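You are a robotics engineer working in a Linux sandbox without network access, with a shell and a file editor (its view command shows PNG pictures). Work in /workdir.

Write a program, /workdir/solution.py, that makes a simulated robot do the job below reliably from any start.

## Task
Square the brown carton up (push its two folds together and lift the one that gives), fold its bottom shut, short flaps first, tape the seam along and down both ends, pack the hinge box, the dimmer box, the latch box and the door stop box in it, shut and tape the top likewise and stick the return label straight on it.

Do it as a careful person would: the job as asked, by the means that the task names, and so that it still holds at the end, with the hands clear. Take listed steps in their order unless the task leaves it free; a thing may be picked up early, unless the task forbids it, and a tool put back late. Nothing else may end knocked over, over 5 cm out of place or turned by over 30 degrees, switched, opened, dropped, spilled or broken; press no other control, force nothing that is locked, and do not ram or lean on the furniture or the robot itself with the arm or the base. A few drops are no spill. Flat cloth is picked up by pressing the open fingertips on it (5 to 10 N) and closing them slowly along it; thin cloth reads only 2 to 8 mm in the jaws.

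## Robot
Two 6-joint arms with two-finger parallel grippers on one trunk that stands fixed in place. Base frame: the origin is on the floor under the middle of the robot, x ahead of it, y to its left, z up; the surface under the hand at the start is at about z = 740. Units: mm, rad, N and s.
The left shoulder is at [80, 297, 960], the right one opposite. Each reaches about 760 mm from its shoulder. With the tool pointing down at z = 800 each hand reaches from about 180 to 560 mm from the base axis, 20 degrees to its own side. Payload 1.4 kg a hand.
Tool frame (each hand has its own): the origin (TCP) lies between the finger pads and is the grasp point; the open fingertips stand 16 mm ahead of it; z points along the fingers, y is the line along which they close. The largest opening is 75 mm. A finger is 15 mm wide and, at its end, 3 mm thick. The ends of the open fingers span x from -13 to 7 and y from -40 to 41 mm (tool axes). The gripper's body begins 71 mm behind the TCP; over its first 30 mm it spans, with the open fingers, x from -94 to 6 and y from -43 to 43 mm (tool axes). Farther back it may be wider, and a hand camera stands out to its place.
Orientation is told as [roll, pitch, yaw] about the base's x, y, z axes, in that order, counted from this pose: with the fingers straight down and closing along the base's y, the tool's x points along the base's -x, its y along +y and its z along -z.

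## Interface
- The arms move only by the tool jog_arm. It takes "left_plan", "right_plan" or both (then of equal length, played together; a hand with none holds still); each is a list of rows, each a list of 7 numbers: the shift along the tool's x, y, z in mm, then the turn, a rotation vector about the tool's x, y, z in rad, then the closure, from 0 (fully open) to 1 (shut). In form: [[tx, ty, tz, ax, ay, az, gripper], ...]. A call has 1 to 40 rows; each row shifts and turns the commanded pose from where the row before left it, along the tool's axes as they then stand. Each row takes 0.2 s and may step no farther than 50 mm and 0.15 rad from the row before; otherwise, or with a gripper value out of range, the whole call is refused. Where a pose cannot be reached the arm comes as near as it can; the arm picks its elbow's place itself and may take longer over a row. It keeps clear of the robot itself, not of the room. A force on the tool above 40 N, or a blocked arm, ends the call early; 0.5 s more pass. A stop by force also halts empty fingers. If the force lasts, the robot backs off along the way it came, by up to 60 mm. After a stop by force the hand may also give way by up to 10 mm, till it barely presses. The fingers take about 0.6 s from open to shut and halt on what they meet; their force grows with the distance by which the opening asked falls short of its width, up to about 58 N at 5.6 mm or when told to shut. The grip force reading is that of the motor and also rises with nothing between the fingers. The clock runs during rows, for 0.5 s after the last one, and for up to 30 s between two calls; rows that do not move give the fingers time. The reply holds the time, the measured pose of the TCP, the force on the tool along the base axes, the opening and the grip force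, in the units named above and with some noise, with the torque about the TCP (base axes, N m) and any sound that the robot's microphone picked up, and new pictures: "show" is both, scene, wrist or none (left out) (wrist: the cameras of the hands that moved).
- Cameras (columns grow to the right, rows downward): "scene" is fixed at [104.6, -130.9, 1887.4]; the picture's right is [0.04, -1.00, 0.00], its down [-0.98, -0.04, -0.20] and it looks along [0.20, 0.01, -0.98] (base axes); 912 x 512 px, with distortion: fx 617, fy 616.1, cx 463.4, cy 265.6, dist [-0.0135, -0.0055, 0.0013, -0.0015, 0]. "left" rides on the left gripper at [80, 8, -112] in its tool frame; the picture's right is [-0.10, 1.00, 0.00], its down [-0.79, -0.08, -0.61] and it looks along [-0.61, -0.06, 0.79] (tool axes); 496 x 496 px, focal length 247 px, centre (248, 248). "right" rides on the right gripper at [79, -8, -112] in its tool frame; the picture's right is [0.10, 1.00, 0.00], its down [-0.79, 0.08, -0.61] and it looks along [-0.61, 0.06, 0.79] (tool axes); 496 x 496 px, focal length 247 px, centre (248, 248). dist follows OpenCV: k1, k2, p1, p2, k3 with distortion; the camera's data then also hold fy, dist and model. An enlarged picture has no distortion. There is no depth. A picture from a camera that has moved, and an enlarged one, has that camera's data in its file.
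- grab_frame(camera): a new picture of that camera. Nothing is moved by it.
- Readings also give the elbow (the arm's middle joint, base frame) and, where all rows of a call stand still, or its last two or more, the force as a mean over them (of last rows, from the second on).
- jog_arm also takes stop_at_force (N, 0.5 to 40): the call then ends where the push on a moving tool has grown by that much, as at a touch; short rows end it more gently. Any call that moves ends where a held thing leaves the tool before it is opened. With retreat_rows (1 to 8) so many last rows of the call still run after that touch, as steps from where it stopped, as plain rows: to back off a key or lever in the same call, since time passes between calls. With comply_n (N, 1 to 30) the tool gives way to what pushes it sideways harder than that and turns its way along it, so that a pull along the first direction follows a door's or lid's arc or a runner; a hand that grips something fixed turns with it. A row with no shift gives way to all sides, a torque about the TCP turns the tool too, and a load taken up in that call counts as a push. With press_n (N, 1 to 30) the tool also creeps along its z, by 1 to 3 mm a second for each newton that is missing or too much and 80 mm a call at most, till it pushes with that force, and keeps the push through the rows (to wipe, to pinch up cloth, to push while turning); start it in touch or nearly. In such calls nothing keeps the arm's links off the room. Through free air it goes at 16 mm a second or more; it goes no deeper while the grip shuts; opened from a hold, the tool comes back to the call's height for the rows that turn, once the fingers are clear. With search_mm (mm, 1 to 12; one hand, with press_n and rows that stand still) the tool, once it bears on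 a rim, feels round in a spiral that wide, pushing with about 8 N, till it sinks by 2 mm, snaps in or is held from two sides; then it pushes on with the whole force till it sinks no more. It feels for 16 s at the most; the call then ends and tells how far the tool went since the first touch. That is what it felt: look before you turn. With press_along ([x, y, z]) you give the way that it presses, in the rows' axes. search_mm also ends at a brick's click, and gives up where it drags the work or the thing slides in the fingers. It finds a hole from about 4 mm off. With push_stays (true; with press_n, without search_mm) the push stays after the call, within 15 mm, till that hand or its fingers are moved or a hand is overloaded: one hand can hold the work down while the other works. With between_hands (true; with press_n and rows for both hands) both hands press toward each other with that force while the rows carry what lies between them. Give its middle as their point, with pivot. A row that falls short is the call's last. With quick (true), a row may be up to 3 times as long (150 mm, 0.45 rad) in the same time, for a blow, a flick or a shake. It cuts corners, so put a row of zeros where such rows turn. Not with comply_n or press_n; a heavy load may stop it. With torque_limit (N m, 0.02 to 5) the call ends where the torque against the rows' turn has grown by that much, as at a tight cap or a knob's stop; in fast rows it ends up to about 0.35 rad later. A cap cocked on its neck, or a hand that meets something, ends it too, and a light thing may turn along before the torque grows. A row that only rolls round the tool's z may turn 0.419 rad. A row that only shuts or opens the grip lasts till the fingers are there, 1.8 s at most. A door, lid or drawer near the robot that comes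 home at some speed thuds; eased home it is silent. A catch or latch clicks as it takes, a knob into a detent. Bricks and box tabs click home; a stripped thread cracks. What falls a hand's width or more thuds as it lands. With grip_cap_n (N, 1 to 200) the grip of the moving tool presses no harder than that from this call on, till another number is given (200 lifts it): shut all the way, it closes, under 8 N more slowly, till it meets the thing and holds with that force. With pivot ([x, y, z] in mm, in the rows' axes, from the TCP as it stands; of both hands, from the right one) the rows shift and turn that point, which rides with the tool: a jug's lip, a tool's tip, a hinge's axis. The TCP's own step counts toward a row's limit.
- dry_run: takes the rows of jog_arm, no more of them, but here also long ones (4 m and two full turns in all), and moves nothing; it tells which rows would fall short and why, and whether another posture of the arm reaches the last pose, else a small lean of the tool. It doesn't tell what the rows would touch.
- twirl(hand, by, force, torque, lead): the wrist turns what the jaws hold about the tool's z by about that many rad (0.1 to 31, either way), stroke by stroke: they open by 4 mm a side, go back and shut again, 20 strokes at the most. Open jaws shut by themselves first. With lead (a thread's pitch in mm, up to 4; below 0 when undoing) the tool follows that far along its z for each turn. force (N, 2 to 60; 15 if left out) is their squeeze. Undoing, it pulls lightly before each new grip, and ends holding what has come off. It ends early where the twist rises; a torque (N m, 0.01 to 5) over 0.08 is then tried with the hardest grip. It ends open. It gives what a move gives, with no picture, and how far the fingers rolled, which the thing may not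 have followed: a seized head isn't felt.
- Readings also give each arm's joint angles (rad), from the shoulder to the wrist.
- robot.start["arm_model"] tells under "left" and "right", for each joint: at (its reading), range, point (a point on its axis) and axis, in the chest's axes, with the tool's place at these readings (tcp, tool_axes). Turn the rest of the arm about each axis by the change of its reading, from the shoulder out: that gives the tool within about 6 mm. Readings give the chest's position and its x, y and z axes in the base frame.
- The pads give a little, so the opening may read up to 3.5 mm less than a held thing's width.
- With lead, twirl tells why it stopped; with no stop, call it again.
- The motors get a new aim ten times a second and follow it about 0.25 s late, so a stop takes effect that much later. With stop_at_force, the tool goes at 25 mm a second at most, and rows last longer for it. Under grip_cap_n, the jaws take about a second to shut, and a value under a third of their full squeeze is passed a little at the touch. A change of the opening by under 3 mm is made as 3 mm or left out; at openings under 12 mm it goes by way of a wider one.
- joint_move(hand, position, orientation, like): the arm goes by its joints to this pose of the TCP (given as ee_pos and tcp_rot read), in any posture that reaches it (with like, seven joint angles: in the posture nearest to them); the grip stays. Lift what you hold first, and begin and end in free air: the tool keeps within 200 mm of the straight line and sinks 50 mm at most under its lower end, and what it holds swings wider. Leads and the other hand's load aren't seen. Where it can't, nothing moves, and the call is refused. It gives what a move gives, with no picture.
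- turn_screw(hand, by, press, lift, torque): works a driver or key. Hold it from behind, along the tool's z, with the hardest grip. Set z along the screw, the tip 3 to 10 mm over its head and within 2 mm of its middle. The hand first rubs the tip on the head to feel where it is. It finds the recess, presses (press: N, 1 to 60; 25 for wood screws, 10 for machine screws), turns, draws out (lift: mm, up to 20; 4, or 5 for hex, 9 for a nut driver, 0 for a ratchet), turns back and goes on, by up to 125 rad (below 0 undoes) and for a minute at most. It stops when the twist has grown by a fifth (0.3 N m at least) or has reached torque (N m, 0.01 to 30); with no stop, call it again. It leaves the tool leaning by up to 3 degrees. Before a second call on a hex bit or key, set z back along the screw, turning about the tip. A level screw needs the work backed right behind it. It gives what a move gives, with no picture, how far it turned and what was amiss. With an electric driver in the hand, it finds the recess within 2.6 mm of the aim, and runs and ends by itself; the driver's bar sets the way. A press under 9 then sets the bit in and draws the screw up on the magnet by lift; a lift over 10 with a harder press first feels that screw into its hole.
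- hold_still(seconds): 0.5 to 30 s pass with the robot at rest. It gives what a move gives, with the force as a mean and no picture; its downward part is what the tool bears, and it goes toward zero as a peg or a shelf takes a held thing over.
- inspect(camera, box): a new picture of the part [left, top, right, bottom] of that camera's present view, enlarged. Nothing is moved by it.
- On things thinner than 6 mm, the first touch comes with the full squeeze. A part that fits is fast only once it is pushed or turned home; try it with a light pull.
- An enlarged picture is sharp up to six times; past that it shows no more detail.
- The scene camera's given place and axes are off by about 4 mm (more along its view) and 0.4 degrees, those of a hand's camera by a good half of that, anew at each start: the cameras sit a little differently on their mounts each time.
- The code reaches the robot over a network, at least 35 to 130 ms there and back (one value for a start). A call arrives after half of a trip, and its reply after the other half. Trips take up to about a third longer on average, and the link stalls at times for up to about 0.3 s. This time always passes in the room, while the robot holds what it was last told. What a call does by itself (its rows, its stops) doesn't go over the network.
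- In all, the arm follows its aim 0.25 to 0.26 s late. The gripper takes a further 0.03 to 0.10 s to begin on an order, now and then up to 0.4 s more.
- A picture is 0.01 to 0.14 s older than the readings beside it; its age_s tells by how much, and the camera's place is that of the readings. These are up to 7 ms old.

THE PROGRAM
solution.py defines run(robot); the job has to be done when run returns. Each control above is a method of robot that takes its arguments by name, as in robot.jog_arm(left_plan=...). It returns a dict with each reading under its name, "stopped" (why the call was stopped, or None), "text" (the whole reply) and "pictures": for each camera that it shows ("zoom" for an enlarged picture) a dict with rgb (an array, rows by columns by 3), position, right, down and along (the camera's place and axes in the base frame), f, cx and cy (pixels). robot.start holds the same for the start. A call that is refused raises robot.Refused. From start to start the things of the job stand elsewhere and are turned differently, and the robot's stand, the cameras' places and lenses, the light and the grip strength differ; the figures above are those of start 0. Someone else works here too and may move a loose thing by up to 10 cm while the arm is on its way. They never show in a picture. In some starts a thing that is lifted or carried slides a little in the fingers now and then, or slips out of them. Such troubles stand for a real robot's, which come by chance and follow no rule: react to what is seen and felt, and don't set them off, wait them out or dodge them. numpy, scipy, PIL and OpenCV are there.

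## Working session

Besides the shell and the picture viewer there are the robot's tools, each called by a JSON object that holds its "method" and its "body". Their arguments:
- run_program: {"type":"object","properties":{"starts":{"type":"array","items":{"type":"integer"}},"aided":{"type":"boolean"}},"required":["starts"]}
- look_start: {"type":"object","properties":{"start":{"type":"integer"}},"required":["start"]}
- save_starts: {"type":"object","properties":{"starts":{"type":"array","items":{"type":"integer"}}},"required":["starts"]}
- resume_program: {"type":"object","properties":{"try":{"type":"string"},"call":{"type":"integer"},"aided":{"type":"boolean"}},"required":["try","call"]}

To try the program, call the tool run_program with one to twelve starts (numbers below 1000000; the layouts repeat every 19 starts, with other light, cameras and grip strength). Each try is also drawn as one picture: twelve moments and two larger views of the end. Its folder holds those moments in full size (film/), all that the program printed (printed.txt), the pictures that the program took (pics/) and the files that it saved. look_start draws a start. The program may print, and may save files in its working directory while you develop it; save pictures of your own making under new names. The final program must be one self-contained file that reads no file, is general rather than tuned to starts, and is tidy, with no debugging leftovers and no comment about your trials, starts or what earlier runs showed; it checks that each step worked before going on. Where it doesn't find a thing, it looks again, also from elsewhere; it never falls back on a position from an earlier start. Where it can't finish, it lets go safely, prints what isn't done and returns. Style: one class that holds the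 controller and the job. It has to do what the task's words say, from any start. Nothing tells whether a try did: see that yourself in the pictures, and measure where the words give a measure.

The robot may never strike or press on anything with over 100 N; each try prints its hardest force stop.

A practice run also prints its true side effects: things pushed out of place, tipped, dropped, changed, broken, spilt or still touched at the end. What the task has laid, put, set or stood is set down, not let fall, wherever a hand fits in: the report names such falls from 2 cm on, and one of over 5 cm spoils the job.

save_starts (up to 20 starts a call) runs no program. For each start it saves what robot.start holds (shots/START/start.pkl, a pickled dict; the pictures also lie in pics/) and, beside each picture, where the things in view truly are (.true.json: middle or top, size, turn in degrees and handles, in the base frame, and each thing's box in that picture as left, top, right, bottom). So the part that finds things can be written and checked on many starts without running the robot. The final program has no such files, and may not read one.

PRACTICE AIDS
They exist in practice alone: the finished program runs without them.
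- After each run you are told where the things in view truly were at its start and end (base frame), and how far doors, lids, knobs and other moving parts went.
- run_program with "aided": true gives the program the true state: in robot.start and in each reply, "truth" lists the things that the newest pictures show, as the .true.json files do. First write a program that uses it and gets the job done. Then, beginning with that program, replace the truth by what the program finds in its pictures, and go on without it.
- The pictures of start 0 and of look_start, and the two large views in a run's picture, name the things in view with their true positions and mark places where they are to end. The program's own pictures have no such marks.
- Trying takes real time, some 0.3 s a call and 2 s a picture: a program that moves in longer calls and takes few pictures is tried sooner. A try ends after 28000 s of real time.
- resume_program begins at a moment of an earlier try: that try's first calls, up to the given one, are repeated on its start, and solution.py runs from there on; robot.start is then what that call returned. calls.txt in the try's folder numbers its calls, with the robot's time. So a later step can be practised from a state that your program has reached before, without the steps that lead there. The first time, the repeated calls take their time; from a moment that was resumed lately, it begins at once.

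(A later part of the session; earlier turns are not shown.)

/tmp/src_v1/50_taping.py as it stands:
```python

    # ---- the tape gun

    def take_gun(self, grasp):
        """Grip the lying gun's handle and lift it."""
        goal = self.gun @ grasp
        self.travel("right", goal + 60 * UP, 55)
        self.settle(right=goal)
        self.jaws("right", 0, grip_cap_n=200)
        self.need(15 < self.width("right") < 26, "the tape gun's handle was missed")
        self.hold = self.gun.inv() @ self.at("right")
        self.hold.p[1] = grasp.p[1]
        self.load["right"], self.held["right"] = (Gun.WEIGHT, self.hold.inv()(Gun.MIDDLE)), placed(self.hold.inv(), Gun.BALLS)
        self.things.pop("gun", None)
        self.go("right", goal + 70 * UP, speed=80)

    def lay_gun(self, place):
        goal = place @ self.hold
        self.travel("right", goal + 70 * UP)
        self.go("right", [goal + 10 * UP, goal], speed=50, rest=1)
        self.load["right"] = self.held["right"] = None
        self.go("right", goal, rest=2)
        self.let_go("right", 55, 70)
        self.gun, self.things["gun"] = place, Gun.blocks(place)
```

View /workdir/runs/107_start1006/film.png

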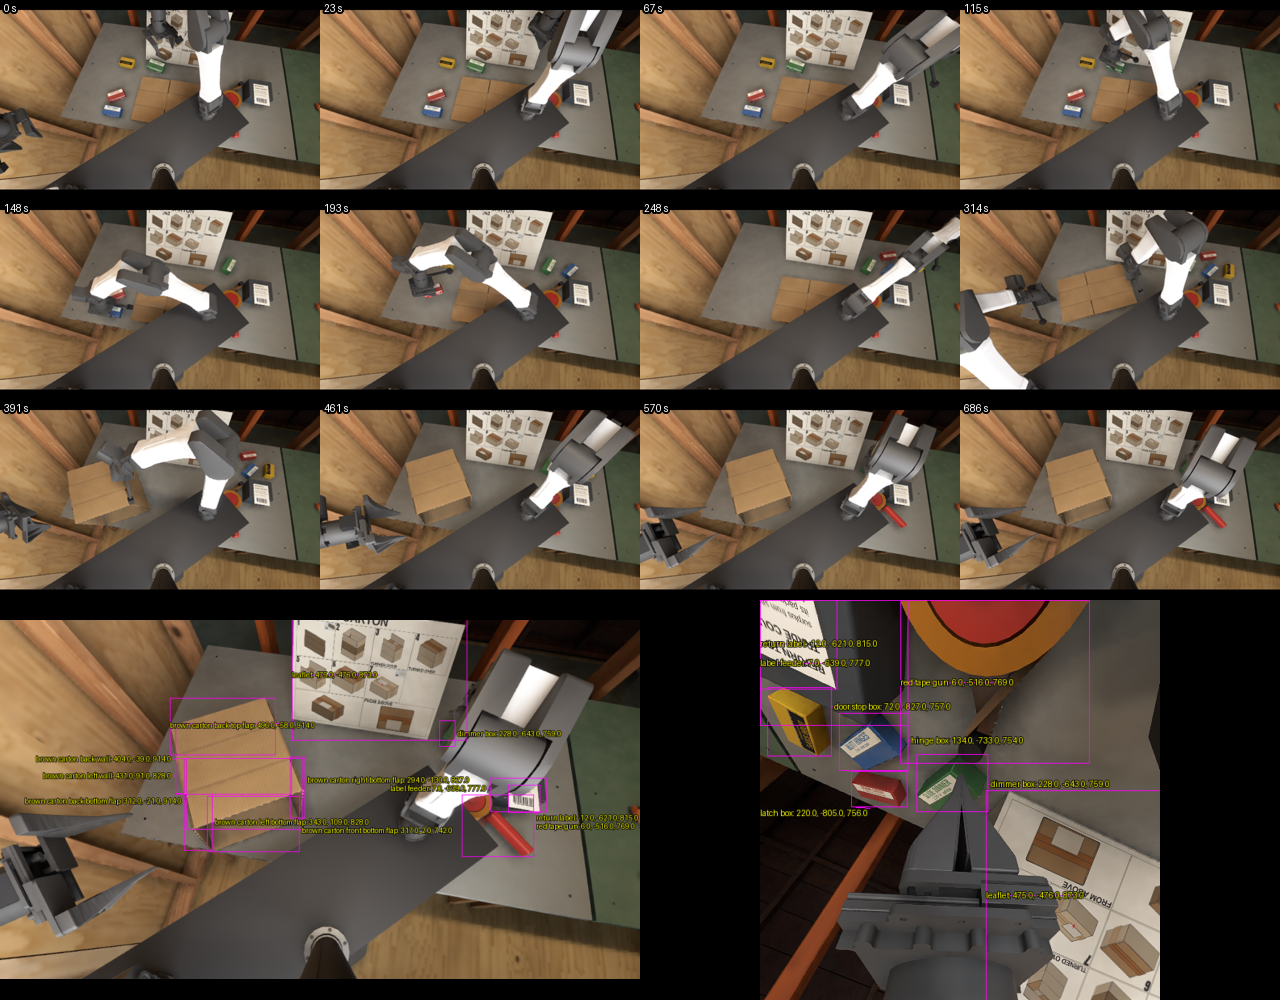

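```bash
cd /workdir && cat src/22_seeing.py src/25_handling.py
```

```text
    # ---- seeing

    def views_of(self, point, radius, cameras=("scene", "left", "right")):
        """Enlarged pictures round a point, from those cameras that have it in view."""
        views = []
        for camera in cameras:
            whole = self.scene if camera == "scene" else self.lens[camera]
            if camera != "scene":
                whole.pose = self.at(camera) @ self.mount[camera]
            middle = whole.project(point)
            if whole.inside(middle, -40):
                half = radius * whole.f[0] / max(radius, (point - whole.pose.p) @ whole.pose.R[:, 2])
                box = np.r_[np.maximum(middle - half, 0), np.minimum(middle + half, whole.size)]
                views.append(self.look(camera, box if (box[2:] - box[:2]).max() < 0.85 * whole.size[0] else None))
        return views

    def screened(self, views, *without):
        """The views, knowing what the arms and the known things hide in them."""
        for view in views:
            if view.balls is None:
                arms = {h: placed(self.base[h], arm_balls(h, inverse(h, read)[0] + self.offset[h], width))
                        for h, (read, width) in view.hands.items()}
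                view.balls = np.vstack([*arms.values(), *[chain(arms[h][-1], (70, 300 * SIDE[h], 940, 55), 4) for h in HANDS]])
            view.grey = self.grey.get(view.name)
        return [view.screen(self.blocks("table", *without)) for view in views]

    def learn_grey(self, views):
        """The colour of the table in each camera."""
        table = table_grid(np.arange(260, 620, 12), np.arange(-460, 500, 12))
        for name in ("scene",) + HANDS:
            found = np.vstack([v.sample(v.sees(table)[0], v.rgb)[v.sees(table)[1]] for v in self.screened(views) if v.name == name])
            self.grey[name] = np.median(found[np.ptp(found, axis=1) < 0.3 * found.max(1)], 0)

    @staticmethod
    def hints(views, colour, height, across, near, within):
        """Places where the cameras agree on a patch of a colour, at some height and of some size."""
        steps = np.arange(-within, within + 1, 8)
        grid = table_grid(near[0] + steps[abs(steps) < 560], near[1] + steps) + height * UP
        like, count = 0.0, 0.7
        for view in views:
            pixels, seen = view.sees(grid)
            like, count = like + seen * view.sample(pixels, view.likeness(colour)), count + seen
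        heat = cv2.GaussianBlur(like / count, (0, 0), across / 28) - 0.7 * cv2.GaussianBlur(like / count, (0, 0), across / 10)
        peaks = heat == cv2.dilate(heat, np.ones((across // 8 | 1,) * 2))
        return grid[peaks][np.argsort(-heat[peaks])[:4], :2]

    def search(self, name, views, near=(400, 0), within=760, enough=0.28, slack=0.01):
        """Fit a thing to the views, where it was (within 0) or farther round, with some slack in height.
        It is noted if they bear out enough of it."""
        views, found = self.screened(views, name), []

        def spot(x):
            return spot_at(*x[:3]) + (2 * Carton.BOARD * self.in_carton(x[:3]) + x[3]) * UP

        for shape in SHAPES[name] if within else [self.shape[name]]:
            if within:
                seeds = [(*place, yaw, 0) for place in self.hints(views, *shape.patch, near, within) for yaw in shape.yaws]
            else:
                seeds = [(*near[:2], self.spots[name].yaw(), 0)]
            found.append((*fit(views, lambda x: shape.parts(spot(x)), seeds, (40, 40, 30, slack), max(30, shape.patch[2] / 3)), shape))
            if found[-1][1] > 0.5:
                break
        x, score, shape = max(found, key=lambda f: f[1])
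        self.note("search", name, within, x, score * 100)
        if name in BOXES and name in self.spots:
            x[2] = self.spots[name].yaw() + wrap(x[2] - self.spots[name].yaw(), 180)
        if score > (0.55 if name in self.spots and self.in_carton(self.spots[name].p) and not self.in_carton(x[:3]) else enough):
            self.put(name, spot(x), shape)
            return True
        return False

    def put(self, name, spot, shape=None):
        self.spots[name], self.shape[name] = spot, shape or self.shape[name]
        if name == "carton":
            self.carton = Carton(spot, None, 2)
        else:
            self.things[name] = self.shape[name].blocks(spot)

    def look_round(self, point, radius):
        """Pictures of a place from several sides, taken with the hands that are free."""
        views, free = [], [h for h in HANDS if self.held[h] is None and not self.aim(h).push.any()]
        for turn in (25, 0):
            for hand in free:
                self.watch(hand, point, turn)
            views += self.views_of(point, radius)
        return views

    def find(self, name):
        """Look for a thing where it was last seen, then round about, then from elsewhere. Tells how far it has moved."""
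        was, radius = self.spots[name], 80 + self.shape[name].patch[2]

        def there(views):
            return self.search(name, views, was.p, 0, 0.36) or name == "gun" and self.search(name, views, was.p, 0, 0.24, 8)

        def anywhere(views):
            return there(views) or self.search(name, views, *((was.p, 160) if name == "label" else ()))

        self.need(there(self.views_of(was.p, radius)) or self.search(name, self.views_of(was.p, radius + 120), was.p, 160)
                  or anywhere(self.look_round(was.p, 600)), "the %s is not to be seen" % name)
        return self.spots[name].off(was, radius / 3)

    def find_all(self, views):
        def look_again(name, place):
            views.extend(self.look_round(place, 600))
            return self.search(name, views, place, 340) or self.search(name, views)

        self.learn_grey(views)
        if self.search("leaflet", views) and abs(self.spots["leaflet"].yaw()) > 22:
            self.survey_aside(views, self.spots["leaflet"].yaw())
        for name in SHAPES:
            places = [self.spots.get("leaflet", spot_at(720, 0, 0))(-270, y, 0) for y in (-330, 330, 0)]
            self.need(self.search(name, views) or any(look_again(name, place) for place in places), "the %s is not to be seen" % name)
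        self.find_table(views)

    def bare(self, views, grid):
        """The views' votes on whether the table lies bare at the points of a grid."""
        votes = np.zeros(grid.shape[:2])
        for view in self.screened(views):
            pixels, seen = view.sees(grid)
            shade = np.log((view.sample(pixels, cv2.blur(view.rgb, (3, 3))) + 1.0) / view.grey)
            votes += seen * np.where((np.ptp(shade, axis=2) < 0.15) & (abs(shade.mean(2)) < 0.5), 1, -1.5)
        return votes

    def find_table(self, views):
        """The table's outline, as far as things stand on it or it is seen bare close beside them. The leaflet tells how
        it is turned. An end of the table that lies ahead of the robot is taken to have a wall behind it."""
        frame = self.spots["leaflet"]
        corners = frame.inv()(np.vstack([b.corners() for b in self.blocks("table", "trunk")]))
        low, high = corners.min(0), corners.max(0)
        grid = table_grid(np.arange(low[0] + 40, high[0], 10), np.arange(low[1] - 300, high[1] + 300, 10)) - TABLE * UP
        known = np.vstack([corners, grid[cv2.erode(self.bare(views, frame(grid)), np.ones((5, 5))) > 0]])
        self.table = cv2.convexHull(np.float32(frame(known[(known[:, 1] > low[1] - 95) & (known[:, 1] < high[1] + 95)])[:, :2]))
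        if abs(frame.yaw()) > 22:
            ahead = -np.sign(frame.yaw())
            self.things["wall"] = [Block(frame @ Pose((0, ahead * (max(ahead * known[:, 1]) + 85), 400)), (1400, 100, 800))]

    def find_carton(self, views=None):
        """Measure where the carton is, how square, and which of the guesses holds. Tells how far it has moved."""
        def measure(guess, ring):
            here = vec(*guess.spot.p[:2], guess.spot.yaw(), guess.square)
            loose = 15 if guess.square > 10 and max(*guess.upper, *guess.lower) < 70 else 0.2
            shifts = 60 * np.arange(-ring, ring + 1)
            seeds = [here + change for change in product(shifts, shifts, (0, -30, 30) if ring == 2 else (0,), (0,))]
            x, score = fit(views, lambda x: guess.moved(spot_at(*x[:3]), x[3]).blocks(), seeds, (40, 40, 20, loose))
            self.note("carton", ring, x, score * 100)
            return guess.moved(spot_at(*x[:3]), max(x[3], 2)), score - 0.04 * (guess is not was) - 0.08 * (ring == 1)

        was, found = self.carton, []
        for ring, enough in enumerate((0.6, 0.42, 0.4)):
            views = self.screened(self.look_round(was.pose.p, 380) if ring == 2 else views or self.views_of(was.pose.p, 260), "carton")
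            found += [measure(guess, ring) for guess in [was] + self.guesses]
            carton, score = max(found, key=lambda f: f[1])
            if score > enough:
                self.put_carton(carton)
                self.guesses = []
                return carton.spot.off(was.spot, 100)
        raise Failed("the carton is not to be seen")

    def see_carton(self):
        """The carton as it is seen with both hands out of the way."""
        if self.seen_at != self.last["time"]:
            for hand in HANDS:
                self.watch(hand, self.carton.pose.p)
            self.find_carton()
            self.seen_at = self.last["time"]
        return self.carton

    def find_held(self, hand):
        """Measure how a thing sits in the hand."""
        name, tool, hold = self.carried[hand], self.at(hand), self.hold[hand]
        views = self.screened(self.views_of((tool @ hold.inv())(0, 0, 25), 50 + self.shape[name].patch[2]))

        def held(x):
            return hold @ Pose(x[:3], rot(np.radians(x[3:])))

        x, score = fit(views, lambda x: self.shape[name].parts(tool @ held(x).inv()), [(0, 0, 0, 0, pitch, 0) for pitch in (0, -8, 8)],
                       (8, 1.5, 6, 1.5, 8, 1.5), 16)
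        self.note("held", x, score * 100)
        self.need(score > 0.25 and self.still_holds(hand), "the %s is not seen in the hand" % name)
        self.carry(hand, name, held(x))

    # ---- taking things and setting them down

    def carry(self, hand, name, hold):
        """Note what the hand holds, and its pose from the thing's spot."""
        shape = self.shape[name]
        self.hold[hand], self.carried[hand], self.things[name] = hold, name, []
        self.load[hand], self.held[hand] = (shape.weight, hold.inv()(shape.middle)), placed(hold.inv(), shape.balls)

    def unload(self, hand, spot=None):
        name = self.carried[hand]
        self.put(name, spot or self.spots[name])
        self.carried[hand] = self.load[hand] = self.held[hand] = None

    def gripping(self, hand):
        return self.width(hand) > 6 and self.last[hand + "_grasp_force"] > 4

    def still_holds(self, hand):
        size = self.shape[self.carried[hand]].looks[0].size
        return self.gripping(hand) and size[1] - 6.5 < self.width(hand) < abs(self.hold[hand].R[1:, 1]) @ size[1:] + 6.5

    def gape(self, name, grasp):
        """How wide the fingers open for a grasp."""
        return min(75, max(55, self.shape[name].width + 16 + 50 * abs(grasp.R[2, 1])))

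    def take(self, hand, name, grasp):
        """Grip a thing and lift it. Returns False if it is seen to lie elsewhere, so that the grasp has to be planned anew."""
        goal, opening = self.spots[name] @ grasp, self.gape(name, grasp)
        up, room = self.way_up(hand, goal, opening, self.blocks())
        self.travel(hand, goal + up, opening)
        moved, goal = self.find(name), self.spots[name] @ grasp
        if moved > 20 or self.rate(hand, [goal, goal + up], self.blocks(), opening) < min(room, 2) - 6:
            return False
        self.travel(hand, goal + up, opening)
        goal += self.settle(within=1.5, **{hand: goal + 0.55 * up})[hand]
        self.go(hand, goal, speed=50, rest=1)
        self.jaws(hand, 0, rest=6, grip_cap_n=self.shape[name].squeeze)
        hold = self.spots[name].inv() @ self.at(hand)
        self.carry(hand, name, hold + grasp.R[:, 1] * ((grasp.p - hold.p) @ grasp.R[:, 1]))
        self.note("gripped", name)
        self.need(self.still_holds(hand), "the %s was missed" % name)
        up = self.way_up(hand, self.spots[name] @ self.hold[hand], None, self.blocks("table"))[0]
        self.need(self.go(hand, goal + up, speed=60, rest=2) and self.still_holds(hand), "the %s slipped out" % name)
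        return True

    def set_down(self, hand, spot=None):
        """Set the held thing down on a spot or else in the carton, and go back up."""
        def plan():
            if not spot:
                return self.way_in()
            up = self.way_up(hand, spot @ self.hold[hand], None, self.blocks("table"))[0]
            return [spot + up + 5 * UP, spot + up * 12 / up[2], spot]

        name = self.carried[hand]
        self.travel(hand, plan()[0] @ self.hold[hand], speed=170)
        self.find_held(hand)
        places = plan()
        poses = [place @ self.hold[hand] for place in places]
        trim = self.settle(within=2, **{hand: poses[0]})[hand]
        for pose in poses[1:-1]:
            self.need(self.go(hand, pose + trim, speed=80, rest=1), "the %s slipped out" % name)
            self.note("down", self.at(hand).p - pose.p)
            self.on_track(hand, within=16)
            trim += np.clip(0.7 * (pose.p - self.at(hand).p), -4, 4)
        self.go(hand, poses[-1] + trim, speed=40)
        self.load[hand] = None
        self.go(hand, poses[-1] + trim * (1, 1, 0) - 3 * UP, rest=2)
        self.note("put", self.at(hand).p - poses[-1].p)
        self.need(spot or self.at(hand).p[2] < poses[-1].p[2] + 10, "the %s landed on something" % name)
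        self.release(hand, places[-1])
        self.go(hand, poses[-1] + self.way_up(hand, poses[-1], None, self.blocks("table"))[0] if spot else poses[-2::-1], speed=90)

    def release(self, hand, spot=None):
        opening = max(45, self.shape[self.carried[hand]].width + 7)
        self.unload(hand, spot)
        self.jaws(hand, opening, grip_cap_n=200)

    def put_back(self, hand):
        """Lower the held thing onto the spot that it came from. It may hang askew, so the hand feels when it bears."""
        pose = self.spots[self.carried[hand]] @ self.hold[hand]
        self.travel(hand, self.raised(hand, 104, pose), speed=170)
        for up in range(92, -5, -12):
            if not self.go(hand, pose + up * UP, speed=60) or self.miss(hand)[2] > 12:
                break
        self.release(hand)
        self.go(hand, self.raised(hand, 70), speed=90)

    def slide(self, name, start, end, force, **points):
        """Slide a flat thing along the table under fingertips that press on it, each on one of some points of its top."""
        ways = {}
        for hand in points:
            def way(point, dip, roll):
                spots = [start + 30 * UP] + [start.toward(end, t) for t in np.linspace(0, 1, 13)]
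                return [tip_at(spot(point), pointing(heading(spot(point) - BASE[hand]), dip, roll)) for spot in spots]

            options = product(points[hand], (65, 52, 78, 42, 33, 25, 92, 108), (0, 45, -45, 90, -90))
            ways[hand] = way(*self.choose(hand, way, options, self.blocks(name), 0, touching=30, enough=14, what="the " + name))
        self.travel_both(**{h: (way[0], 0) for h, way in ways.items()})
        self.need((self.find_carton() if name == "carton" else self.find(name)) < 14, "the %s was moved" % name)
        self.travel_both(**{h: (way[0], 0) for h, way in ways.items()})
        self.settle(within=3, **{h: way[1] + 6 * UP for h, way in ways.items()})
        for k in (1, *range(1, 14), 13):
            poses = {h: way[k] + np.clip(self.at(h)(0, 0, 16) - way[k](0, 0, 16), -12, 6) * UP for h, way in ways.items()}
            self.firm(**{h: pose.pushing(-force * UP, pose(0, 0, 16)) for h, pose in poses.items()}, cap=0.75 * force, free=dict.fromkeys(ways, UP))
            self.note("slide", k)
        self.ease()
        self.move(**{h: [way[-1], self.raised(h, 45, way[-1])] for h, way in ways.items()}, speed=60)
        self.put(name, end)

    def back_off(self, *hands):
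        """Stop pushing and draw the hands up. What they still carry is put back, and what they have lost is looked for."""
        names = [self.carried[h] for h in hands if self.carried[h]]
        for hand in hands:
            if self.carried[hand] and not self.gripping(hand):
                self.unload(hand)
        self.ease(*hands)
        self.point.update({h: vec(0, 0, 16) for h in hands})
        self.move(**{h: self.at(h) for h in hands}, rest=3,
                  grip={h: min(self.grip[h], 0.6) for h in hands if not self.carried[h] and self.width(h) > 1})
        for hand in hands:
            tip = self.aim(hand)(0, 0, 16)
            rise = max(60, TABLE + 225 - tip[2]) if self.in_carton(tip) else 60
            self.go(hand, [self.raised(hand, rise * t) for t in (1 / 3, 2 / 3, 1)], speed=80)
        for hand in hands:
            if self.carried[hand]:
                self.put_back(hand)
        for name in names:
            self.find(name)

    def repeat(self, step, done, what, hands=HANDS, tries=5):
        """Take a step till its result is there. After a mishap the hands back off first."""
        mishap = False
        for attempt in range(tries + 1):
            try:
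                if mishap:
                    self.back_off(*hands)
                mishap = False
                if done():
                    return
                if attempt < tries:
                    step()
            except Failed as trouble:
                print("While %s, %s." % (what, trouble))
                mishap = True
        raise Failed("%s did not succeed" % what)
```

```bash
cd /workdir && cat src/50_taping.py src/80_job.py; cat dev/f.sh
```

```text
    # ---- the tape gun

    def gun_room(self, grasp, *spots, beat=-999.0):
        """How much room the right hand has to grip the gun on these spots."""
        return min(self.way_up("right", spot @ grasp, 55, self.blocks("gun") + self.shape["gun"].blocks(spot), beat)[1] for spot in spots)

    def gun_grasp(self, *spots):
        return self.best(Gun.GRASPS, lambda grasp, beat: self.gun_room(grasp, *spots, beat=max(beat, -8)), 3)

    def handy_spot(self, spot):
        """The spot if the hand has room to grip and lift the gun there, or else the nearest such spot that it can be dragged to."""
        def gap(spot, *without):
            return distance(placed(spot, self.shape["gun"].balls), self.blocks("table", "gun", *without))

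        def rating(end, beat):
            clear = min(self.on_table(end.p) - 50, gap(end + 40 * UP), *[gap(spot.toward(end, t), "trunk") - 3 for t in (0.4, 0.7, 1)])
            return clear if clear <= beat else min(clear, self.gun_grasp(end, self.rest)[1])

        if gap(spot + 40 * UP) > -12 and self.gun_grasp(spot, self.rest)[1] > -2:
            return spot
        drags = product((15, 30, 55, 80, 110, 150), Gun.TOPS, range(0, 360, 10))
        return self.best((Gun.dragged(spot, point, far * rz(bearing)[:, 0]) for far, point, bearing in drags), rating, 3)[0]

    def slide_gun(self, spot):
        """Drag the gun toward a spot by its hub or its roller, whichever brings it nearer."""
        here = self.spots["gun"]
        point = min(Gun.TOPS, key=lambda point: Gun.dragged(here, point, spot(point) - here(point)).off(spot, 90))
        self.slide("gun", here, Gun.dragged(here, point, spot(point) - here(point)), 6, right=[point])
        self.find("gun")

    def move_gun(self, spot):
        """Carry the gun to a spot. Where the hand can't grip it, it is slid out first."""
        def step():
            if not self.carried["right"]:
                handy = self.handy_spot(self.spots["gun"])
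                if handy is not self.spots["gun"]:
                    return self.slide_gun(handy)
                grasp, room = self.gun_grasp(handy, spot)
                self.note("grasp", Gun.GRASPS.index(grasp), room)
                if not self.take("right", "gun", grasp):
                    return
            self.set_down("right", spot)
            self.find("gun")

        self.repeat(step, lambda: self.spots["gun"].off(spot, 120) < 28 and not self.carried["right"], "moving the tape gun", ["right"], 7)

    def gun_rest(self):
        """A place where the gun lies turned so that the hand can grip it both ways round."""
        blocks = self.blocks("table", "gun") + self.lane

        def rating(spot, beat):
            place = spot @ Gun.LYING
            worst = min(self.on_table(spot.p) - 30, self.on_table(place.p), *[distance(placed(place + up * UP, Gun.BALLS), blocks) - 6 for up in (0, 45)])
            way = [spot @ grasp + up * UP for grasp in (Gun.BACKHAND, Gun.FOREHAND) for up in (0, 75)] if worst > beat else []
            return min(worst, self.rate("right", way, blocks, 55, beat=beat))

        places = [spot_at(x, y, yaw) for x, y, yaw in
                  sorted(product(range(220, 640, 20), range(-620, -150, 20), range(-110, 131, 10)), key=lambda o: np.hypot(o[0] - 350, o[1] + 300))]
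        place, room = self.best(places, rating, 14)
        self.note("rest", place.p, place.yaw(), room)
        self.need(room > 0, "there is no room to turn the tape gun")
        return place

    def plan_stroke(self, carton, hold, blocks):
        """The gun's tilt down the last wall, the left hand's pose that steadies the carton meanwhile, and their rating."""
        hold = Gun.LYING.inv() @ hold
        kept, self.held["right"] = self.held["right"], placed(hold.inv(), Gun.BALLS)
        found = []
        for tilt in (52, 46, 60, 70):
            way = [carton @ Pose((0, y, z), Gun.upright(t)) @ hold for y, z, t in ((-150, 10, 5), (-135, 70, 5), (142, 70, tilt), (142, 12, tilt))]
            other = np.vstack([self.balls("right", pose, 20) for pose in way[2:]])
            poses = (tip_at(carton(66, y, Carton.HALF[2] + 3), pointing(bearing, dip, roll))
                     for dip, roll, y, bearing in product((48, 36, 26), (0, -45, -90), (20, 70, -30), (-85, -100, -70)))
            steady, rating = self.best(poses, lambda p, beat: self.rate("left", [p], blocks, 0, other, beat=beat), 15)
            found.append((tilt, steady, min(rating, self.rate("right", way, blocks, 20))))
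            if found[-1][2] >= 15:
                break
        self.held["right"] = kept
        return max(found, key=lambda plan: plan[2])

    def find_seam(self):
        """Measure the shut carton, and set it true by the dark line between its flaps."""
        views = self.views_of(self.carton.pose.p, 260)
        self.find_carton(views)
        lines = vec([[(x, y, self.carton.height + Carton.HALF[2]) for y in range(-110, 111, 4)] for x in (-5, 0, 5)])

        def turned(x, turn):
            return self.carton.spot @ Pose((x + 94 * sin(turn), 0, 0), rz(turn))

        def darkness(change, _):
            pixels, seen = views[0].sees(turned(*change)(lines))
            shade = np.log(views[0].sample(pixels, views[0].rgb).mean(2) + 8.0)
            return np.mean(seen.all(0) * np.clip(shade[::2].min(0) - shade[1], 0, 0.5))

        (x, turn), dark = self.best(product(range(-14, 15), np.arange(-7, 7.5, 0.5)), darkness, 1)
        self.note("seam", x, turn, 100 * dark)
        if dark > 0.06:
            self.put_carton(self.carton.moved(turned(x / 3, turn)))

    def gun_on(self, carton, y, z, tilt):
        """The right hand's pose that holds the gun upright with its roller on the seam's plane."""
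        return carton @ Pose((0, y, z), Gun.upright(tilt)) @ Gun.LYING.inv() @ self.hold["right"]

    def fetch_gun(self):
        """Lift the gun clear of the things round it and bring it, upright, to the carton's right end."""
        if self.gun_room(Gun.BACKHAND, self.spots["gun"]) < -3:
            self.move_gun(self.rest)
        if self.take("right", "gun", Gun.BACKHAND):
            self.find_seam()
            self.need(self.go("right", self.raised("right", 90)), "the gun slipped out")
            self.travel("right", self.gun_on(self.carton.pose, -156, 20, 5))
            self.find_held("right")

    def tape(self):
        """Draw the gun up the right end, along the seam and down the left end, while the left hand holds the carton."""
        carton = self.carton.pose
        holder = [self.resting("left"), 18.0]
        last_tilt, steady, _ = self.plan_stroke(carton, self.hold["right"], self.blocks("carton"))
        wall, top = Carton.HALF[1] + Gun.ROLLER - 4, Carton.HALF[2] + Gun.ROLLER

        def roll(y, z, tilt, ahead=0.0, up=0.0, free=None):
            force, self.point["right"] = carton.R @ vec(0, ahead, up), self.hold["right"].inv()(Gun.LYING.p)
            hold = holder[0].pushing(-holder[1] * UP - force * (0.5, 0.5, 0), holder[0](0, 0, 16))
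            self.need(self.firm(right=self.gun_on(carton, y, z, tilt).pushing(force, carton(0, y, z)), left=hold, cap=6,
                                free={"left": UP, **({"right": carton.R[:, free]} if free else {})}), "the tape gun was stopped")
            reached = carton.inv()(self.at("right")(self.point["right"]))
            self.note("roll", y, z, reached)
            self.need(norm(reached - (0, max(y, reached[1]), z)) < 34, "the tape gun was held back")
            return reached

        def along_wall(end, tilt, first, *heights):
            """If no tape is heard to run, the roller is off the seam's line, and it is tried a little to either side."""
            nonlocal carton
            for turn in (0, 4, -8):
                carton = carton @ Pose((-end * 94 * sin(turn), 0, 0), rz(turn))
                steps, heard = [(gap, first, force) for gap, force in ((9, 0), (5, 0), (1, 2), (0, 5), (0, 6.5))], ""
                for gap, z, force in steps + [(0, z, 6) for z in heights]:
                    roll(end * (wall + gap), z, tilt, -end * force, -0.8 * end * (z != first), force and 1)
                    heard += self.last["text"]
                if re.search(r"heard:.*\brip", heard):
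                    return
                self.note("silent", turn)
                roll(end * (wall + 9), heights[-1], tilt)
            raise Failed("the tape did not stick")

        roll(-wall - 18, 6, 5)
        along_wall(-1, 5, 6, 15, 24, 33, 39)
        for z, force in ((42, 5), (43, 1.5), (54, 0.5), (66, 0)):
            roll(-wall, z, 5, force, 1, force and 1)
        any(roll(3 - wall, top + 6, 5, 0, 1)[2] > top + 2 for _ in range(4))
        roll(13 - wall, top + 5, 10)
        for n in range(8):  # the roller may stick at the edge and then jump ahead
            passed = roll(-113, top + 2, 15, 0.4 * n)[1]
            if passed > -117:
                break
        for y, force in ((-113, 3), (-112, 7), (-98, 7), (-80, 7), (-60, 7), (-40, 7), (-20, 7), (0, 7)):
            passed = roll(np.clip(passed - 15, y, 0), top, 15, 0.1 * force, -force, 2)[1]
        self.ease("left")
        self.go("left", [holder[0], holder[0] + 35 * UP], speed=60)
        self.travel("left", steady + 30 * UP, 0)
        self.go("left", [steady, steady.pushing(-16 * UP, steady(0, 0, 16))], speed=60)
        holder[:] = self.resting("left"), 16.0
        for y in (0, 20, 40, 60, 80, 97, 108, 113):
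            roll(y, top, np.interp(y, (0, 97), (20, last_tilt)), 0.7, -7, 2)
        roll(114, top + 2, last_tilt)
        roll(wall + 5, top + 3, last_tilt)
        for gap in (12, 18, 24, 30):  # till roller and blade come clear of the edge
            roll(wall + gap, top - 8, last_tilt)
            if roll(wall + gap, 37, last_tilt)[2] < 41:
                break
        along_wall(1, last_tilt, 38, 31, 23, 15, 8)
        roll(wall + 6, 8, 30, -3, 0, 1)  # the blade comes onto the tape
        roll(wall + 20, 25, 40)
        self.ease()
        self.move(left=[steady, steady + 35 * UP], right=self.gun_on(carton, wall + 20, 90, 40), speed=80)
        self.point["right"] = vec(0, 0, 16)

    def taped(self):
        """Whether the flaps lie shut, with tape all along the seam and down both ends."""
        if self.see_carton().upper.min() < 85:
            return False
        carton, (_, wall, top) = self.carton.pose, Carton.HALF
        strips = [(UP, [(0, y, top) for y in range(-110, 111, 20)])] + [
            (carton.R[:, 1] * end, [(0, end * wall, z) for z in (42, 34, 26, 20)]) for end in (1, -1)]
        for hand, (facing, strip) in zip(HANDS, strips[1:]):
            self.watch(hand, carton(strip[0]), facing=facing)
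        views, bare = self.screened(self.views_of(carton.p, 200)), 0
        for facing, strip in strips:
            points, contrasts = carton(vec(strip)[:, None] + np.outer((-48, 48, -8, 8), (1, 0, 0))), [np.full(len(strip), np.nan)]
            for view, error in product(views, (-5, 0, 5)):
                shades = np.log(view.sample(view.project(points + error * facing), cv2.blur(view.rgb, (3, 3))) + 8.0)
                shades[~view.sees(points)[1] | (unit(view.pose.p - points) @ facing < 0.35)] = np.nan
                contrasts.append(np.fmax(*np.fmin.reduce(norm(shades[:, 2:, None] - shades[:, None, :2]), 2).T))
            self.note("tint", np.fmax.reduce(contrasts) * 100)
            bare += np.sum(np.fmax.reduce(contrasts) < 0.1)
        return bare < 2

    def seal(self):
        """Shut the upper flaps and tape them."""
        try:
            self.press_shut()
            self.repeat(self.fetch_gun, lambda: self.carried["right"], "fetching the tape gun", ["right"])
            self.tape()
        except Failed:
            self.carton, self.guesses = self.carton.sprung(), [self.carton] * int(self.carton.upper.min() > 85)
            raise
        self.guesses = [self.carton.sprung()]
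        self.move_gun(self.rest)

    # ---- the job

    def get_ready(self):
        self.find_all(self.survey())
        self.plan_spots()
        self.make_room()

    def make_room(self):
        """Move boxes out of the carton's way, and away from where it would bar the hand's way to them."""
        standing = [block for spot in self.pack_spots for block in Carton(spot, Carton.ON_BOTTOM).blocks()[:8]]

        def barred(name):
            behind = distance(chain((*self.spots[name].p, 0), (*BASE[self.packer], 0), 20) + (0, 0, 50, 0), standing) < 50
            return behind and self.best_grasp(name, self.spots[name], blocks=standing)[1] < 5

        def in_the_way():
            return [name for name in self.loose() if distance(self.things[name][0].balls(), self.zone) < 12 or barred(name)]

        self.repeat(lambda: self.shift_box(in_the_way()[0]), lambda: not in_the_way(), "making room", [self.packer], 10)

    def open_carton(self):
        self.repeat(self.slide_carton, lambda: self.see_carton().spot is self.flat_spot(), "sliding the carton round")
        self.repeat(lambda: self.break_open() if self.carton.square < 12 else self.bend_over(), lambda: self.see_carton().square > 68,
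                    "squaring the carton up", tries=6)

    def set_upright(self, spot, height):
        self.repeat(lambda: self.stand_up(spot, height), lambda: self.see_carton().height, "standing the carton up")

    def bottom_up(self):
        self.home, self.rest = self.spots["gun"], self.gun_rest()
        self.move_gun(self.rest)
        self.set_upright(Pose(self.fold_spot.p, self.carton.spot.R), Carton.ON_FLAPS)

    def close(self):
        self.repeat(self.seal, self.taped, "shutting and taping", tries=4)

    def turn_over(self):
        """Lay the carton over and stand it up again, far enough in for its swinging foot to come down on the table."""
        spot = self.turn_spot
        inward = np.clip(75 - self.on_table(spot(-Carton.HALF[0], 0, 0)), 10, min(60, 495 - spot.p[0]))
        self.repeat(lambda: self.topple(spot @ Pose((35, 0, 0))), lambda: not self.see_carton().height, "laying the carton over")
        self.set_upright(spot @ Pose((inward, 0, 0)), Carton.ON_BOTTOM)

    def centre_carton(self):
        spot = self.pack_spots[0]
        self.repeat(lambda: self.turn_carton(spot), lambda: self.carton.spot.off(spot, 100) < 42, "shifting the carton", [self.packer])

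    def pack(self):
        self.centre_carton()
        self.repeat(self.pack_next, lambda: not self.loose(), "packing", [self.packer], 20)
        self.centre_carton()

    def label(self):
        """Turn the carton so that the right hand can lay the label along the seam, and stick it on."""
        here, around = self.carton.spot, self.blocks("table", "trunk", "carton", *BOXES)
        spot, _ = self.best(self.spots_round(450, -25, 100, range(-45, 61, 15), range(-20, 81, 20)),
                            lambda spot, _: min(self.standing_room(here.toward(spot, t), around) for t in (0.3, 0.6, 1)), 16)
        self.repeat(lambda: self.swivel(spot), lambda: self.see_carton().spot.yaw() > 90, "turning the carton")
        self.repeat(self.stick_label, self.labelled, "sticking the label on", tries=3)

    def put_gun_back(self):
        def home():
            miss = self.home.inv() @ self.spots["gun"]
            return norm(miss(Gun.MIDDLE) - Gun.MIDDLE) < 32 and abs(miss.yaw()) < 22

        if not home():
            self.move_gun(self.handy_spot(self.home))
        self.repeat(lambda: self.slide_gun(self.home), home, "sliding the tape gun home", ["right"], 3)
        self.watch("right", self.carton.pose.p)

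    def stages(self):
        return [("finding the things", self.get_ready), ("squaring the carton up", self.open_carton), ("standing it bottom up", self.bottom_up),
                ("shutting and taping the bottom", self.close), ("turning it over", self.turn_over), ("packing the boxes", self.pack),
                ("shutting and taping the top", self.close), ("putting the tape gun back", self.put_gun_back),
                ("sticking the label on", self.label)]

    def run(self):
        """Do the job. If a stage can't be done, let go, put the gun back and tell what is left."""
        stages = self.stages()
        for n, (_, stage) in enumerate(stages):
            try:
                stage()
            except Failed as trouble:
                print("Stopped: %s. Not done: %s." % (trouble, "; ".join(what for what, _ in stages[n:])))
                return self.leave_off()
        print("The carton is packed, taped and labelled.")

    def leave_off(self):
        try:
            self.back_off(*HANDS)
            if self.rest:
                self.put_gun_back()
        except Failed as trouble:
            print("While clearing up, %s." % trouble)
#!/bin/bash
# f.sh run from to [verbose steps] [-n];  INJ="'near 56B','yawT'" injects faults
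echo "INJECT[:]=[$INJ]
def run(robot): flow(robot,'$2','$3','${4:-all}')" > /tmp/flow.py
if [ $2 = start ]; then python3 /workdir/dev/b.py /tmp/flow.py; else
python3 /workdir/dev/b.py /tmp/flow.py /workdir/runs/$1*/ck_$2.pk $5 | grep -v '^# '; fi
```

```bash
cd /workdir && cat src/07_vision.py; ls runs/107_start1006/pics | grep png | tail -70 | tr '\n' ' '
```

```text
COLOURS = {"card": (30, 20, 0.21), "tape": (31, 12, 0.55), "red": (0, 16, 0.3), "yellow": (48, 12.5, 0.52), "green": (130, 45, 0.16),
           "blue": (220, 30, 0.25)}  # hue, its spread and least saturation, with the table's grey for white


def cast(origin, rays, blocks):
    """How far each ray runs to each block (9999 where it misses)."""
    R, half = vec([b.pose.R for b in blocks]), vec([b.size for b in blocks])[:, None] / 2
    start, pace = (origin - vec([b.pose.p for b in blocks]))[:, None] @ R, 1 / (rays @ R + 1e-12)
    enter, leave = (-start * pace - half * abs(pace)).max(2), (-start * pace + half * abs(pace)).min(2)
    return np.where((enter < leave) & (enter > 0), enter, 9999)


def edge_points(parts):
    """Points along the edges of blocks: each one's block, its place in the block's axes and the edge's axis."""
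    step = max(b.size.max() for b in parts) / 14
    found = []
    for n, axis in product(range(len(parts)), range(3)):
        count = round(parts[n].size[axis] / step)
        found += [np.r_[n, np.roll(((i + 0.5) / count - 0.5, a, b), axis) * parts[n].size, np.eye(3)[axis]]
                  for i, a, b in product(range(count), (-0.5, 0.5), (-0.5, 0.5))]
    found = vec(found)
    return found[:, 0].astype(int), found[:, 1:4], found[:, 4:]


class View:
    """A picture with the place and lens of its camera."""

    def __init__(self, name, picture):
        self.name, self.rgb = name, picture["rgb"]
        R = np.column_stack([picture[k] for k in ("right", "down", "along")])
        self.told = self.pose = Pose(picture["position"], Rotation.from_matrix(R).as_matrix())
        self.f = vec(picture["f"], picture.get("fy") or picture["f"])
        self.c = vec(picture["cx"], picture["cy"])
        self.dist = None if picture.get("dist") is None else vec(picture["dist"])
        self.size = vec(self.rgb.shape[1], self.rgb.shape[0])
        self.hands = self.balls = self.grey = self.grid = self.arm_depth = self.depth = None
        self.maps, self.strain = {}, 0.5

    def project(self, points):
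        """Pixels (from the picture's corner) of points; those behind the camera land far outside."""
        d = (np.asarray(points, float) - self.pose.p) @ self.pose.R
        depth = np.maximum(d[..., 2], 1e-3)
        x, y = np.clip(d[..., 0] / depth, -50, 50), np.clip(d[..., 1] / depth, -50, 50)
        if self.dist is not None:
            k1, k2, p1, p2, k3 = self.dist
            r2 = np.minimum(x * x + y * y, 2.0)
            k = 1 + r2 * (k1 + r2 * (k2 + r2 * k3))
            x, y = x * k + 2 * p1 * x * y + p2 * (r2 + 2 * x * x), y * k + p1 * (r2 + 2 * y * y) + 2 * p2 * x * y
        return np.stack([x, y], -1) * self.f + self.c

    def rays(self, pixels):
        """Unit rays through pixels, in the camera's axes."""
        xy = (np.atleast_2d(pixels) - self.c) / self.f
        if self.dist is not None:
            xy = cv2.undistortPoints(xy[:, None], np.eye(3), self.dist)[:, 0]
        return unit(np.c_[xy, np.ones(len(xy))])

    def inside(self, pixels, border=2):
        return ((pixels > border) & (pixels < self.size - border)).all(-1)

    def sample(self, pixels, image):
        uv = (pixels * image.shape[1] / self.size[0] - 0.5).astype(np.float32)
        return cv2.remap(image, uv[..., 0], uv[..., 1], cv2.INTER_LINEAR, borderMode=cv2.BORDER_REPLICATE)

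    def screen(self, blocks):
        """Note how far the camera sees in each direction before the arms or these blocks are in the way."""
        if self.arm_depth is None:
            columns, rows = np.int32(self.size * 112 / self.size[1])
            self.grid = self.rays((np.mgrid[:rows, :columns][::-1].reshape(2, -1).T + 0.5) * self.size / (columns, rows)) @ self.pose.R.T
            balls = self.balls - np.r_[self.pose.p, -2]
            balls = balls[norm(balls[:, :3]) > balls[:, 3] + 25]
            ahead = self.grid @ balls[:, :3].T
            hit = ahead > np.sqrt(norm(balls[:, :3]) ** 2 - balls[:, 3] ** 2)
            self.arm_depth = np.where(hit, ahead - balls[:, 3], 9999).min(1).reshape(rows, columns)
        depth = np.minimum(self.arm_depth, cast(self.pose.p, self.grid, blocks).min(0).reshape(self.arm_depth.shape))
        self.depth = cv2.erode(np.float32(depth), np.ones((3, 3)))
        return self

    def sees(self, points):
        """The pixels of points (rows by columns of them), and which of them are in sight."""
        pixels = self.project(points)
        return pixels, self.inside(pixels) & (self.sample(pixels, self.depth) > norm(points - self.pose.p) - 8)

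    def likeness(self, colour):
        """How much each pixel is of a colour, from 0 to 1. Print in it, and a box's white panels, count with it."""
        if colour not in self.maps:
            hue, depth, light = cv2.split(cv2.cvtColor(np.float32(cv2.GaussianBlur(self.rgb, (0, 0), 0.7) / self.grey), cv2.COLOR_RGB2HSV))
            if colour == "white":
                like = ramp(light, 1.2, 1.6) * ramp(depth, 0.28, 0.14)
            else:
                middle, spread, least = COLOURS[colour]
                like = ramp(depth, least - 0.08, least + 0.08) * ramp(abs(wrap(hue - middle)), 1.2 * spread, 0.8 * spread) * ramp(light, 0.1, 0.22)
            like = np.float32(like)
            if colour not in ("card", "tape"):
                patches = cv2.findContours(np.uint8(like > 0.5), cv2.RETR_EXTERNAL, cv2.CHAIN_APPROX_SIMPLE)[0]
                filled = np.zeros_like(like)
                for patch in patches:
                    cv2.fillPoly(filled, [patch if colour == "white" else cv2.convexHull(patch)], 1)
                like = np.maximum(like, cv2.erode(filled, np.ones((3, 3))))
            if colour not in ("card", "tape", "white"):
                white = self.likeness("white") * cv2.resize(np.float32(self.arm_depth > 9000), like.shape[::-1])
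                both = cv2.morphologyEx(np.maximum(like, white), cv2.MORPH_CLOSE, np.ones((5, 5)))
                patch = cv2.connectedComponents(np.uint8(both > 0.5))[1]
                share = np.bincount(patch.ravel(), like.ravel()) / (np.bincount(patch.ravel()) + 1)
                like = np.maximum(like, 0.8 * both * (share[patch] > 0.3))
            self.maps[colour] = like
        return self.maps[colour]

    def outline(self, parts, edges, reach):
        """Hold the outline of coloured blocks against the picture. For each edge point on it: the point's number, the way
        outward, how far that way the colour ends (mm), how clearly it does, and how much colour lies within the point."""
        owner, local, along = edges
        R, middle = vec([b.pose.R for b in parts])[owner], vec([b.pose.p for b in parts])[owner]
        points = np.einsum("nij,nj->ni", R, local) + middle
        facing = (np.einsum("nji,nj->ni", R, self.pose.p - points) * local > 0) & (along == 0)
        k = np.flatnonzero((facing.sum(1) == 1) & self.sees(points[None])[1][0])
        out = unit(np.cross(np.einsum("nij,nj->ni", R[k], along[k]), points[k] - self.pose.p))
        out *= np.sign(np.sum(out * (points[k] - middle[k]), 1))[:, None]
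        colours = np.array([b.colour for b in parts] + [""])
        first = [np.vstack([cast(self.pose.p, unit(points[k] + mm * out - self.pose.p), parts), np.full(len(k), 9000)]).argmin(0) for mm in (-0.3, 3, 11)]
        own = colours[owner[k]]
        keep = (own != "") & (colours[first[0]] == own) & (colours[first[1]] != own) & (colours[first[2]] != own)
        k, out, own = k[keep], out[keep], own[keep]
        if not len(k):
            return k, out, *np.zeros((3, 0))
        steps = np.linspace(-1, 1, 20) * (reach + 2 * norm(points[k] - self.pose.p) / self.f[0])[:, None]
        pixels, seen = self.sees(points[k, None] + steps[..., None] * out[:, None])
        like = sum((own == colour)[:, None] * self.sample(pixels, self.likeness(colour)) for colour in set(own))
        gain = np.cumsum(seen * (like - 0.5), 1)
        top = gain[:, :-1].max(1)
        belief = np.exp(3 * (gain[:, :-1] - top[:, None]))
        clear, filled = ramp(np.minimum(top, top - gain[:, -1]), 0.2, 1.5), like[:, :5].mean(1)
        if reach < 10:  # where card meets its like, a step in shade tells the edge
            shade = np.pad(np.log(self.sample(pixels, self.rgb) + 12.0), ((0, 0), (3, 3), (0, 0)), "edge")
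            step = norm(sum(shade[:, 4 + i:23 + i] - shade[:, 3 - i:22 - i] for i in range(4))) / 4
            alike = (own == "card") & (clear < 0.5) & (filled > 0.5) & seen.all(1)
            belief[alike] = (step ** 6 + 1e-12)[alike]
            clear[alike] = np.maximum(clear, ramp(step.max(1), 0.12, 0.35))[alike]
        return k, out, np.sum(belief * (steps[:, 1:] + steps[:, :-1]), 1) / belief.sum(1) / 2, clear, filled


def fit(views, model, seeds, spread, reach=30):
    """Fit a model (numbers to coloured blocks) to pictures, each of which may be a little off. Gives the numbers that fit
    best, from the best of the seeds, and the share of the model's outline that the pictures bear out."""
    edges, count = edge_points(model(vec(seeds[0]))), len(spread)
    excuse = 0.7 * any(part.colour in ("card", "tape", "white") for part in model(vec(seeds[0])))  # these often meet their like

    def places(x):
        parts = model(x)
        return np.einsum("nij,nj->ni", vec([b.pose.R for b in parts])[edges[0]], edges[1]) + vec([b.pose.p for b in parts])[edges[0]]

    def improve(x, seed, reach):
        parts, points = model(x[:count]), places(x[:count])
        slopes = np.stack([places(x[:count] + step) - points for step in np.eye(count) * 0.1], -1) * 10
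        A, b, borne, total = np.diag(spread ** -2), (seed - x) / spread ** 2, 0.0, 0.1
        for n, view in enumerate(views):
            own = np.r_[:count, count + 3 * n + np.arange(3)]
            k, out, end, clear, filled = view.outline([Block(p.pose + x[own[-3:]], p.size, p.colour) for p in parts], edges, reach)
            far = norm(points[k] - view.pose.p)
            doubt = 0.8 + far * (0.5 / view.f[0] + (0.0012 if view.name == "scene" else 0.002))
            trust = clear / (1 + end ** 2 / (doubt ** 2 + reach ** 2 / 3))
            J, weight = np.c_[np.einsum("ni,nij->nj", out, slopes[k]), out], trust / doubt ** 2 / 4
            A[np.ix_(own, own)] += J.T * weight @ J
            b[own] += J.T @ (weight * end)
            borne += np.sum((trust + filled / 2 - 0.5) / doubt)
            total += np.sum((1 - excuse * filled * (1 - clear)) / doubt)
        return x + np.linalg.solve(A, b), seed, borne / (total + 2)

    spread = np.r_[spread, np.repeat([view.strain + norm(view.pose.p - places(vec(seeds[0])).mean(0)) / 280 for view in views], 3)]
    tries = [(np.r_[seed, np.zeros(3 * len(views))],) * 3 for seed in seeds]
    for n, reach in enumerate([reach, *np.geomspace(reach, 3, 7)]):
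        tries = sorted((improve(x, seed, reach) for x, seed, _ in tries), key=lambda t: -t[2])[:max(2, 96 >> n)]
    return tries[0][0][:count], tries[0][2]


273_zoom.png 274_zoom.png 276_zoom.png 277_zoom.png 278_right.png 280_zoom.png 281_zoom.png 282_right.png 303_zoom.png 304_zoom.png 305_zoom.png 306_zoom.png 307_zoom.png 308_zoom.png 310_zoom.png 311_zoom.png 312_right.png 315_zoom.png 316_zoom.png 317_right.png 319_zoom.png 320_zoom.png 325_zoom.png 326_zoom.png 330_zoom.png 331_zoom.png 332_right.png 337_zoom.png 338_zoom.png 339_right.png 340_zoom.png 341_zoom.png 342_right.png 346_zoom.png 347_zoom.png 348_zoom.png 368_zoom.png 369_zoom.png 371_zoom.png 372_zoom.png 390_zoom.png 391_zoom.png 397_zoom.png 398_zoom.png 416_zoom.png 417_zoom.png 419_zoom.png 420_zoom.png 440_zoom.png 441_zoom.png 443_zoom.png 444_zoom.png 464_zoom.png 465_zoom.png 467_zoom.png 468_zoom.png 487_zoom.png 488_zoom.png 490_zoom.png 491_zoom.png 511_zoom.png 512_zoom.png 514_zoom.png 515_zoom.png 535_zoom.png 536_zoom.png 538_zoom.png 539_zoom.png 558_zoom.png 559_zoom.png 
```

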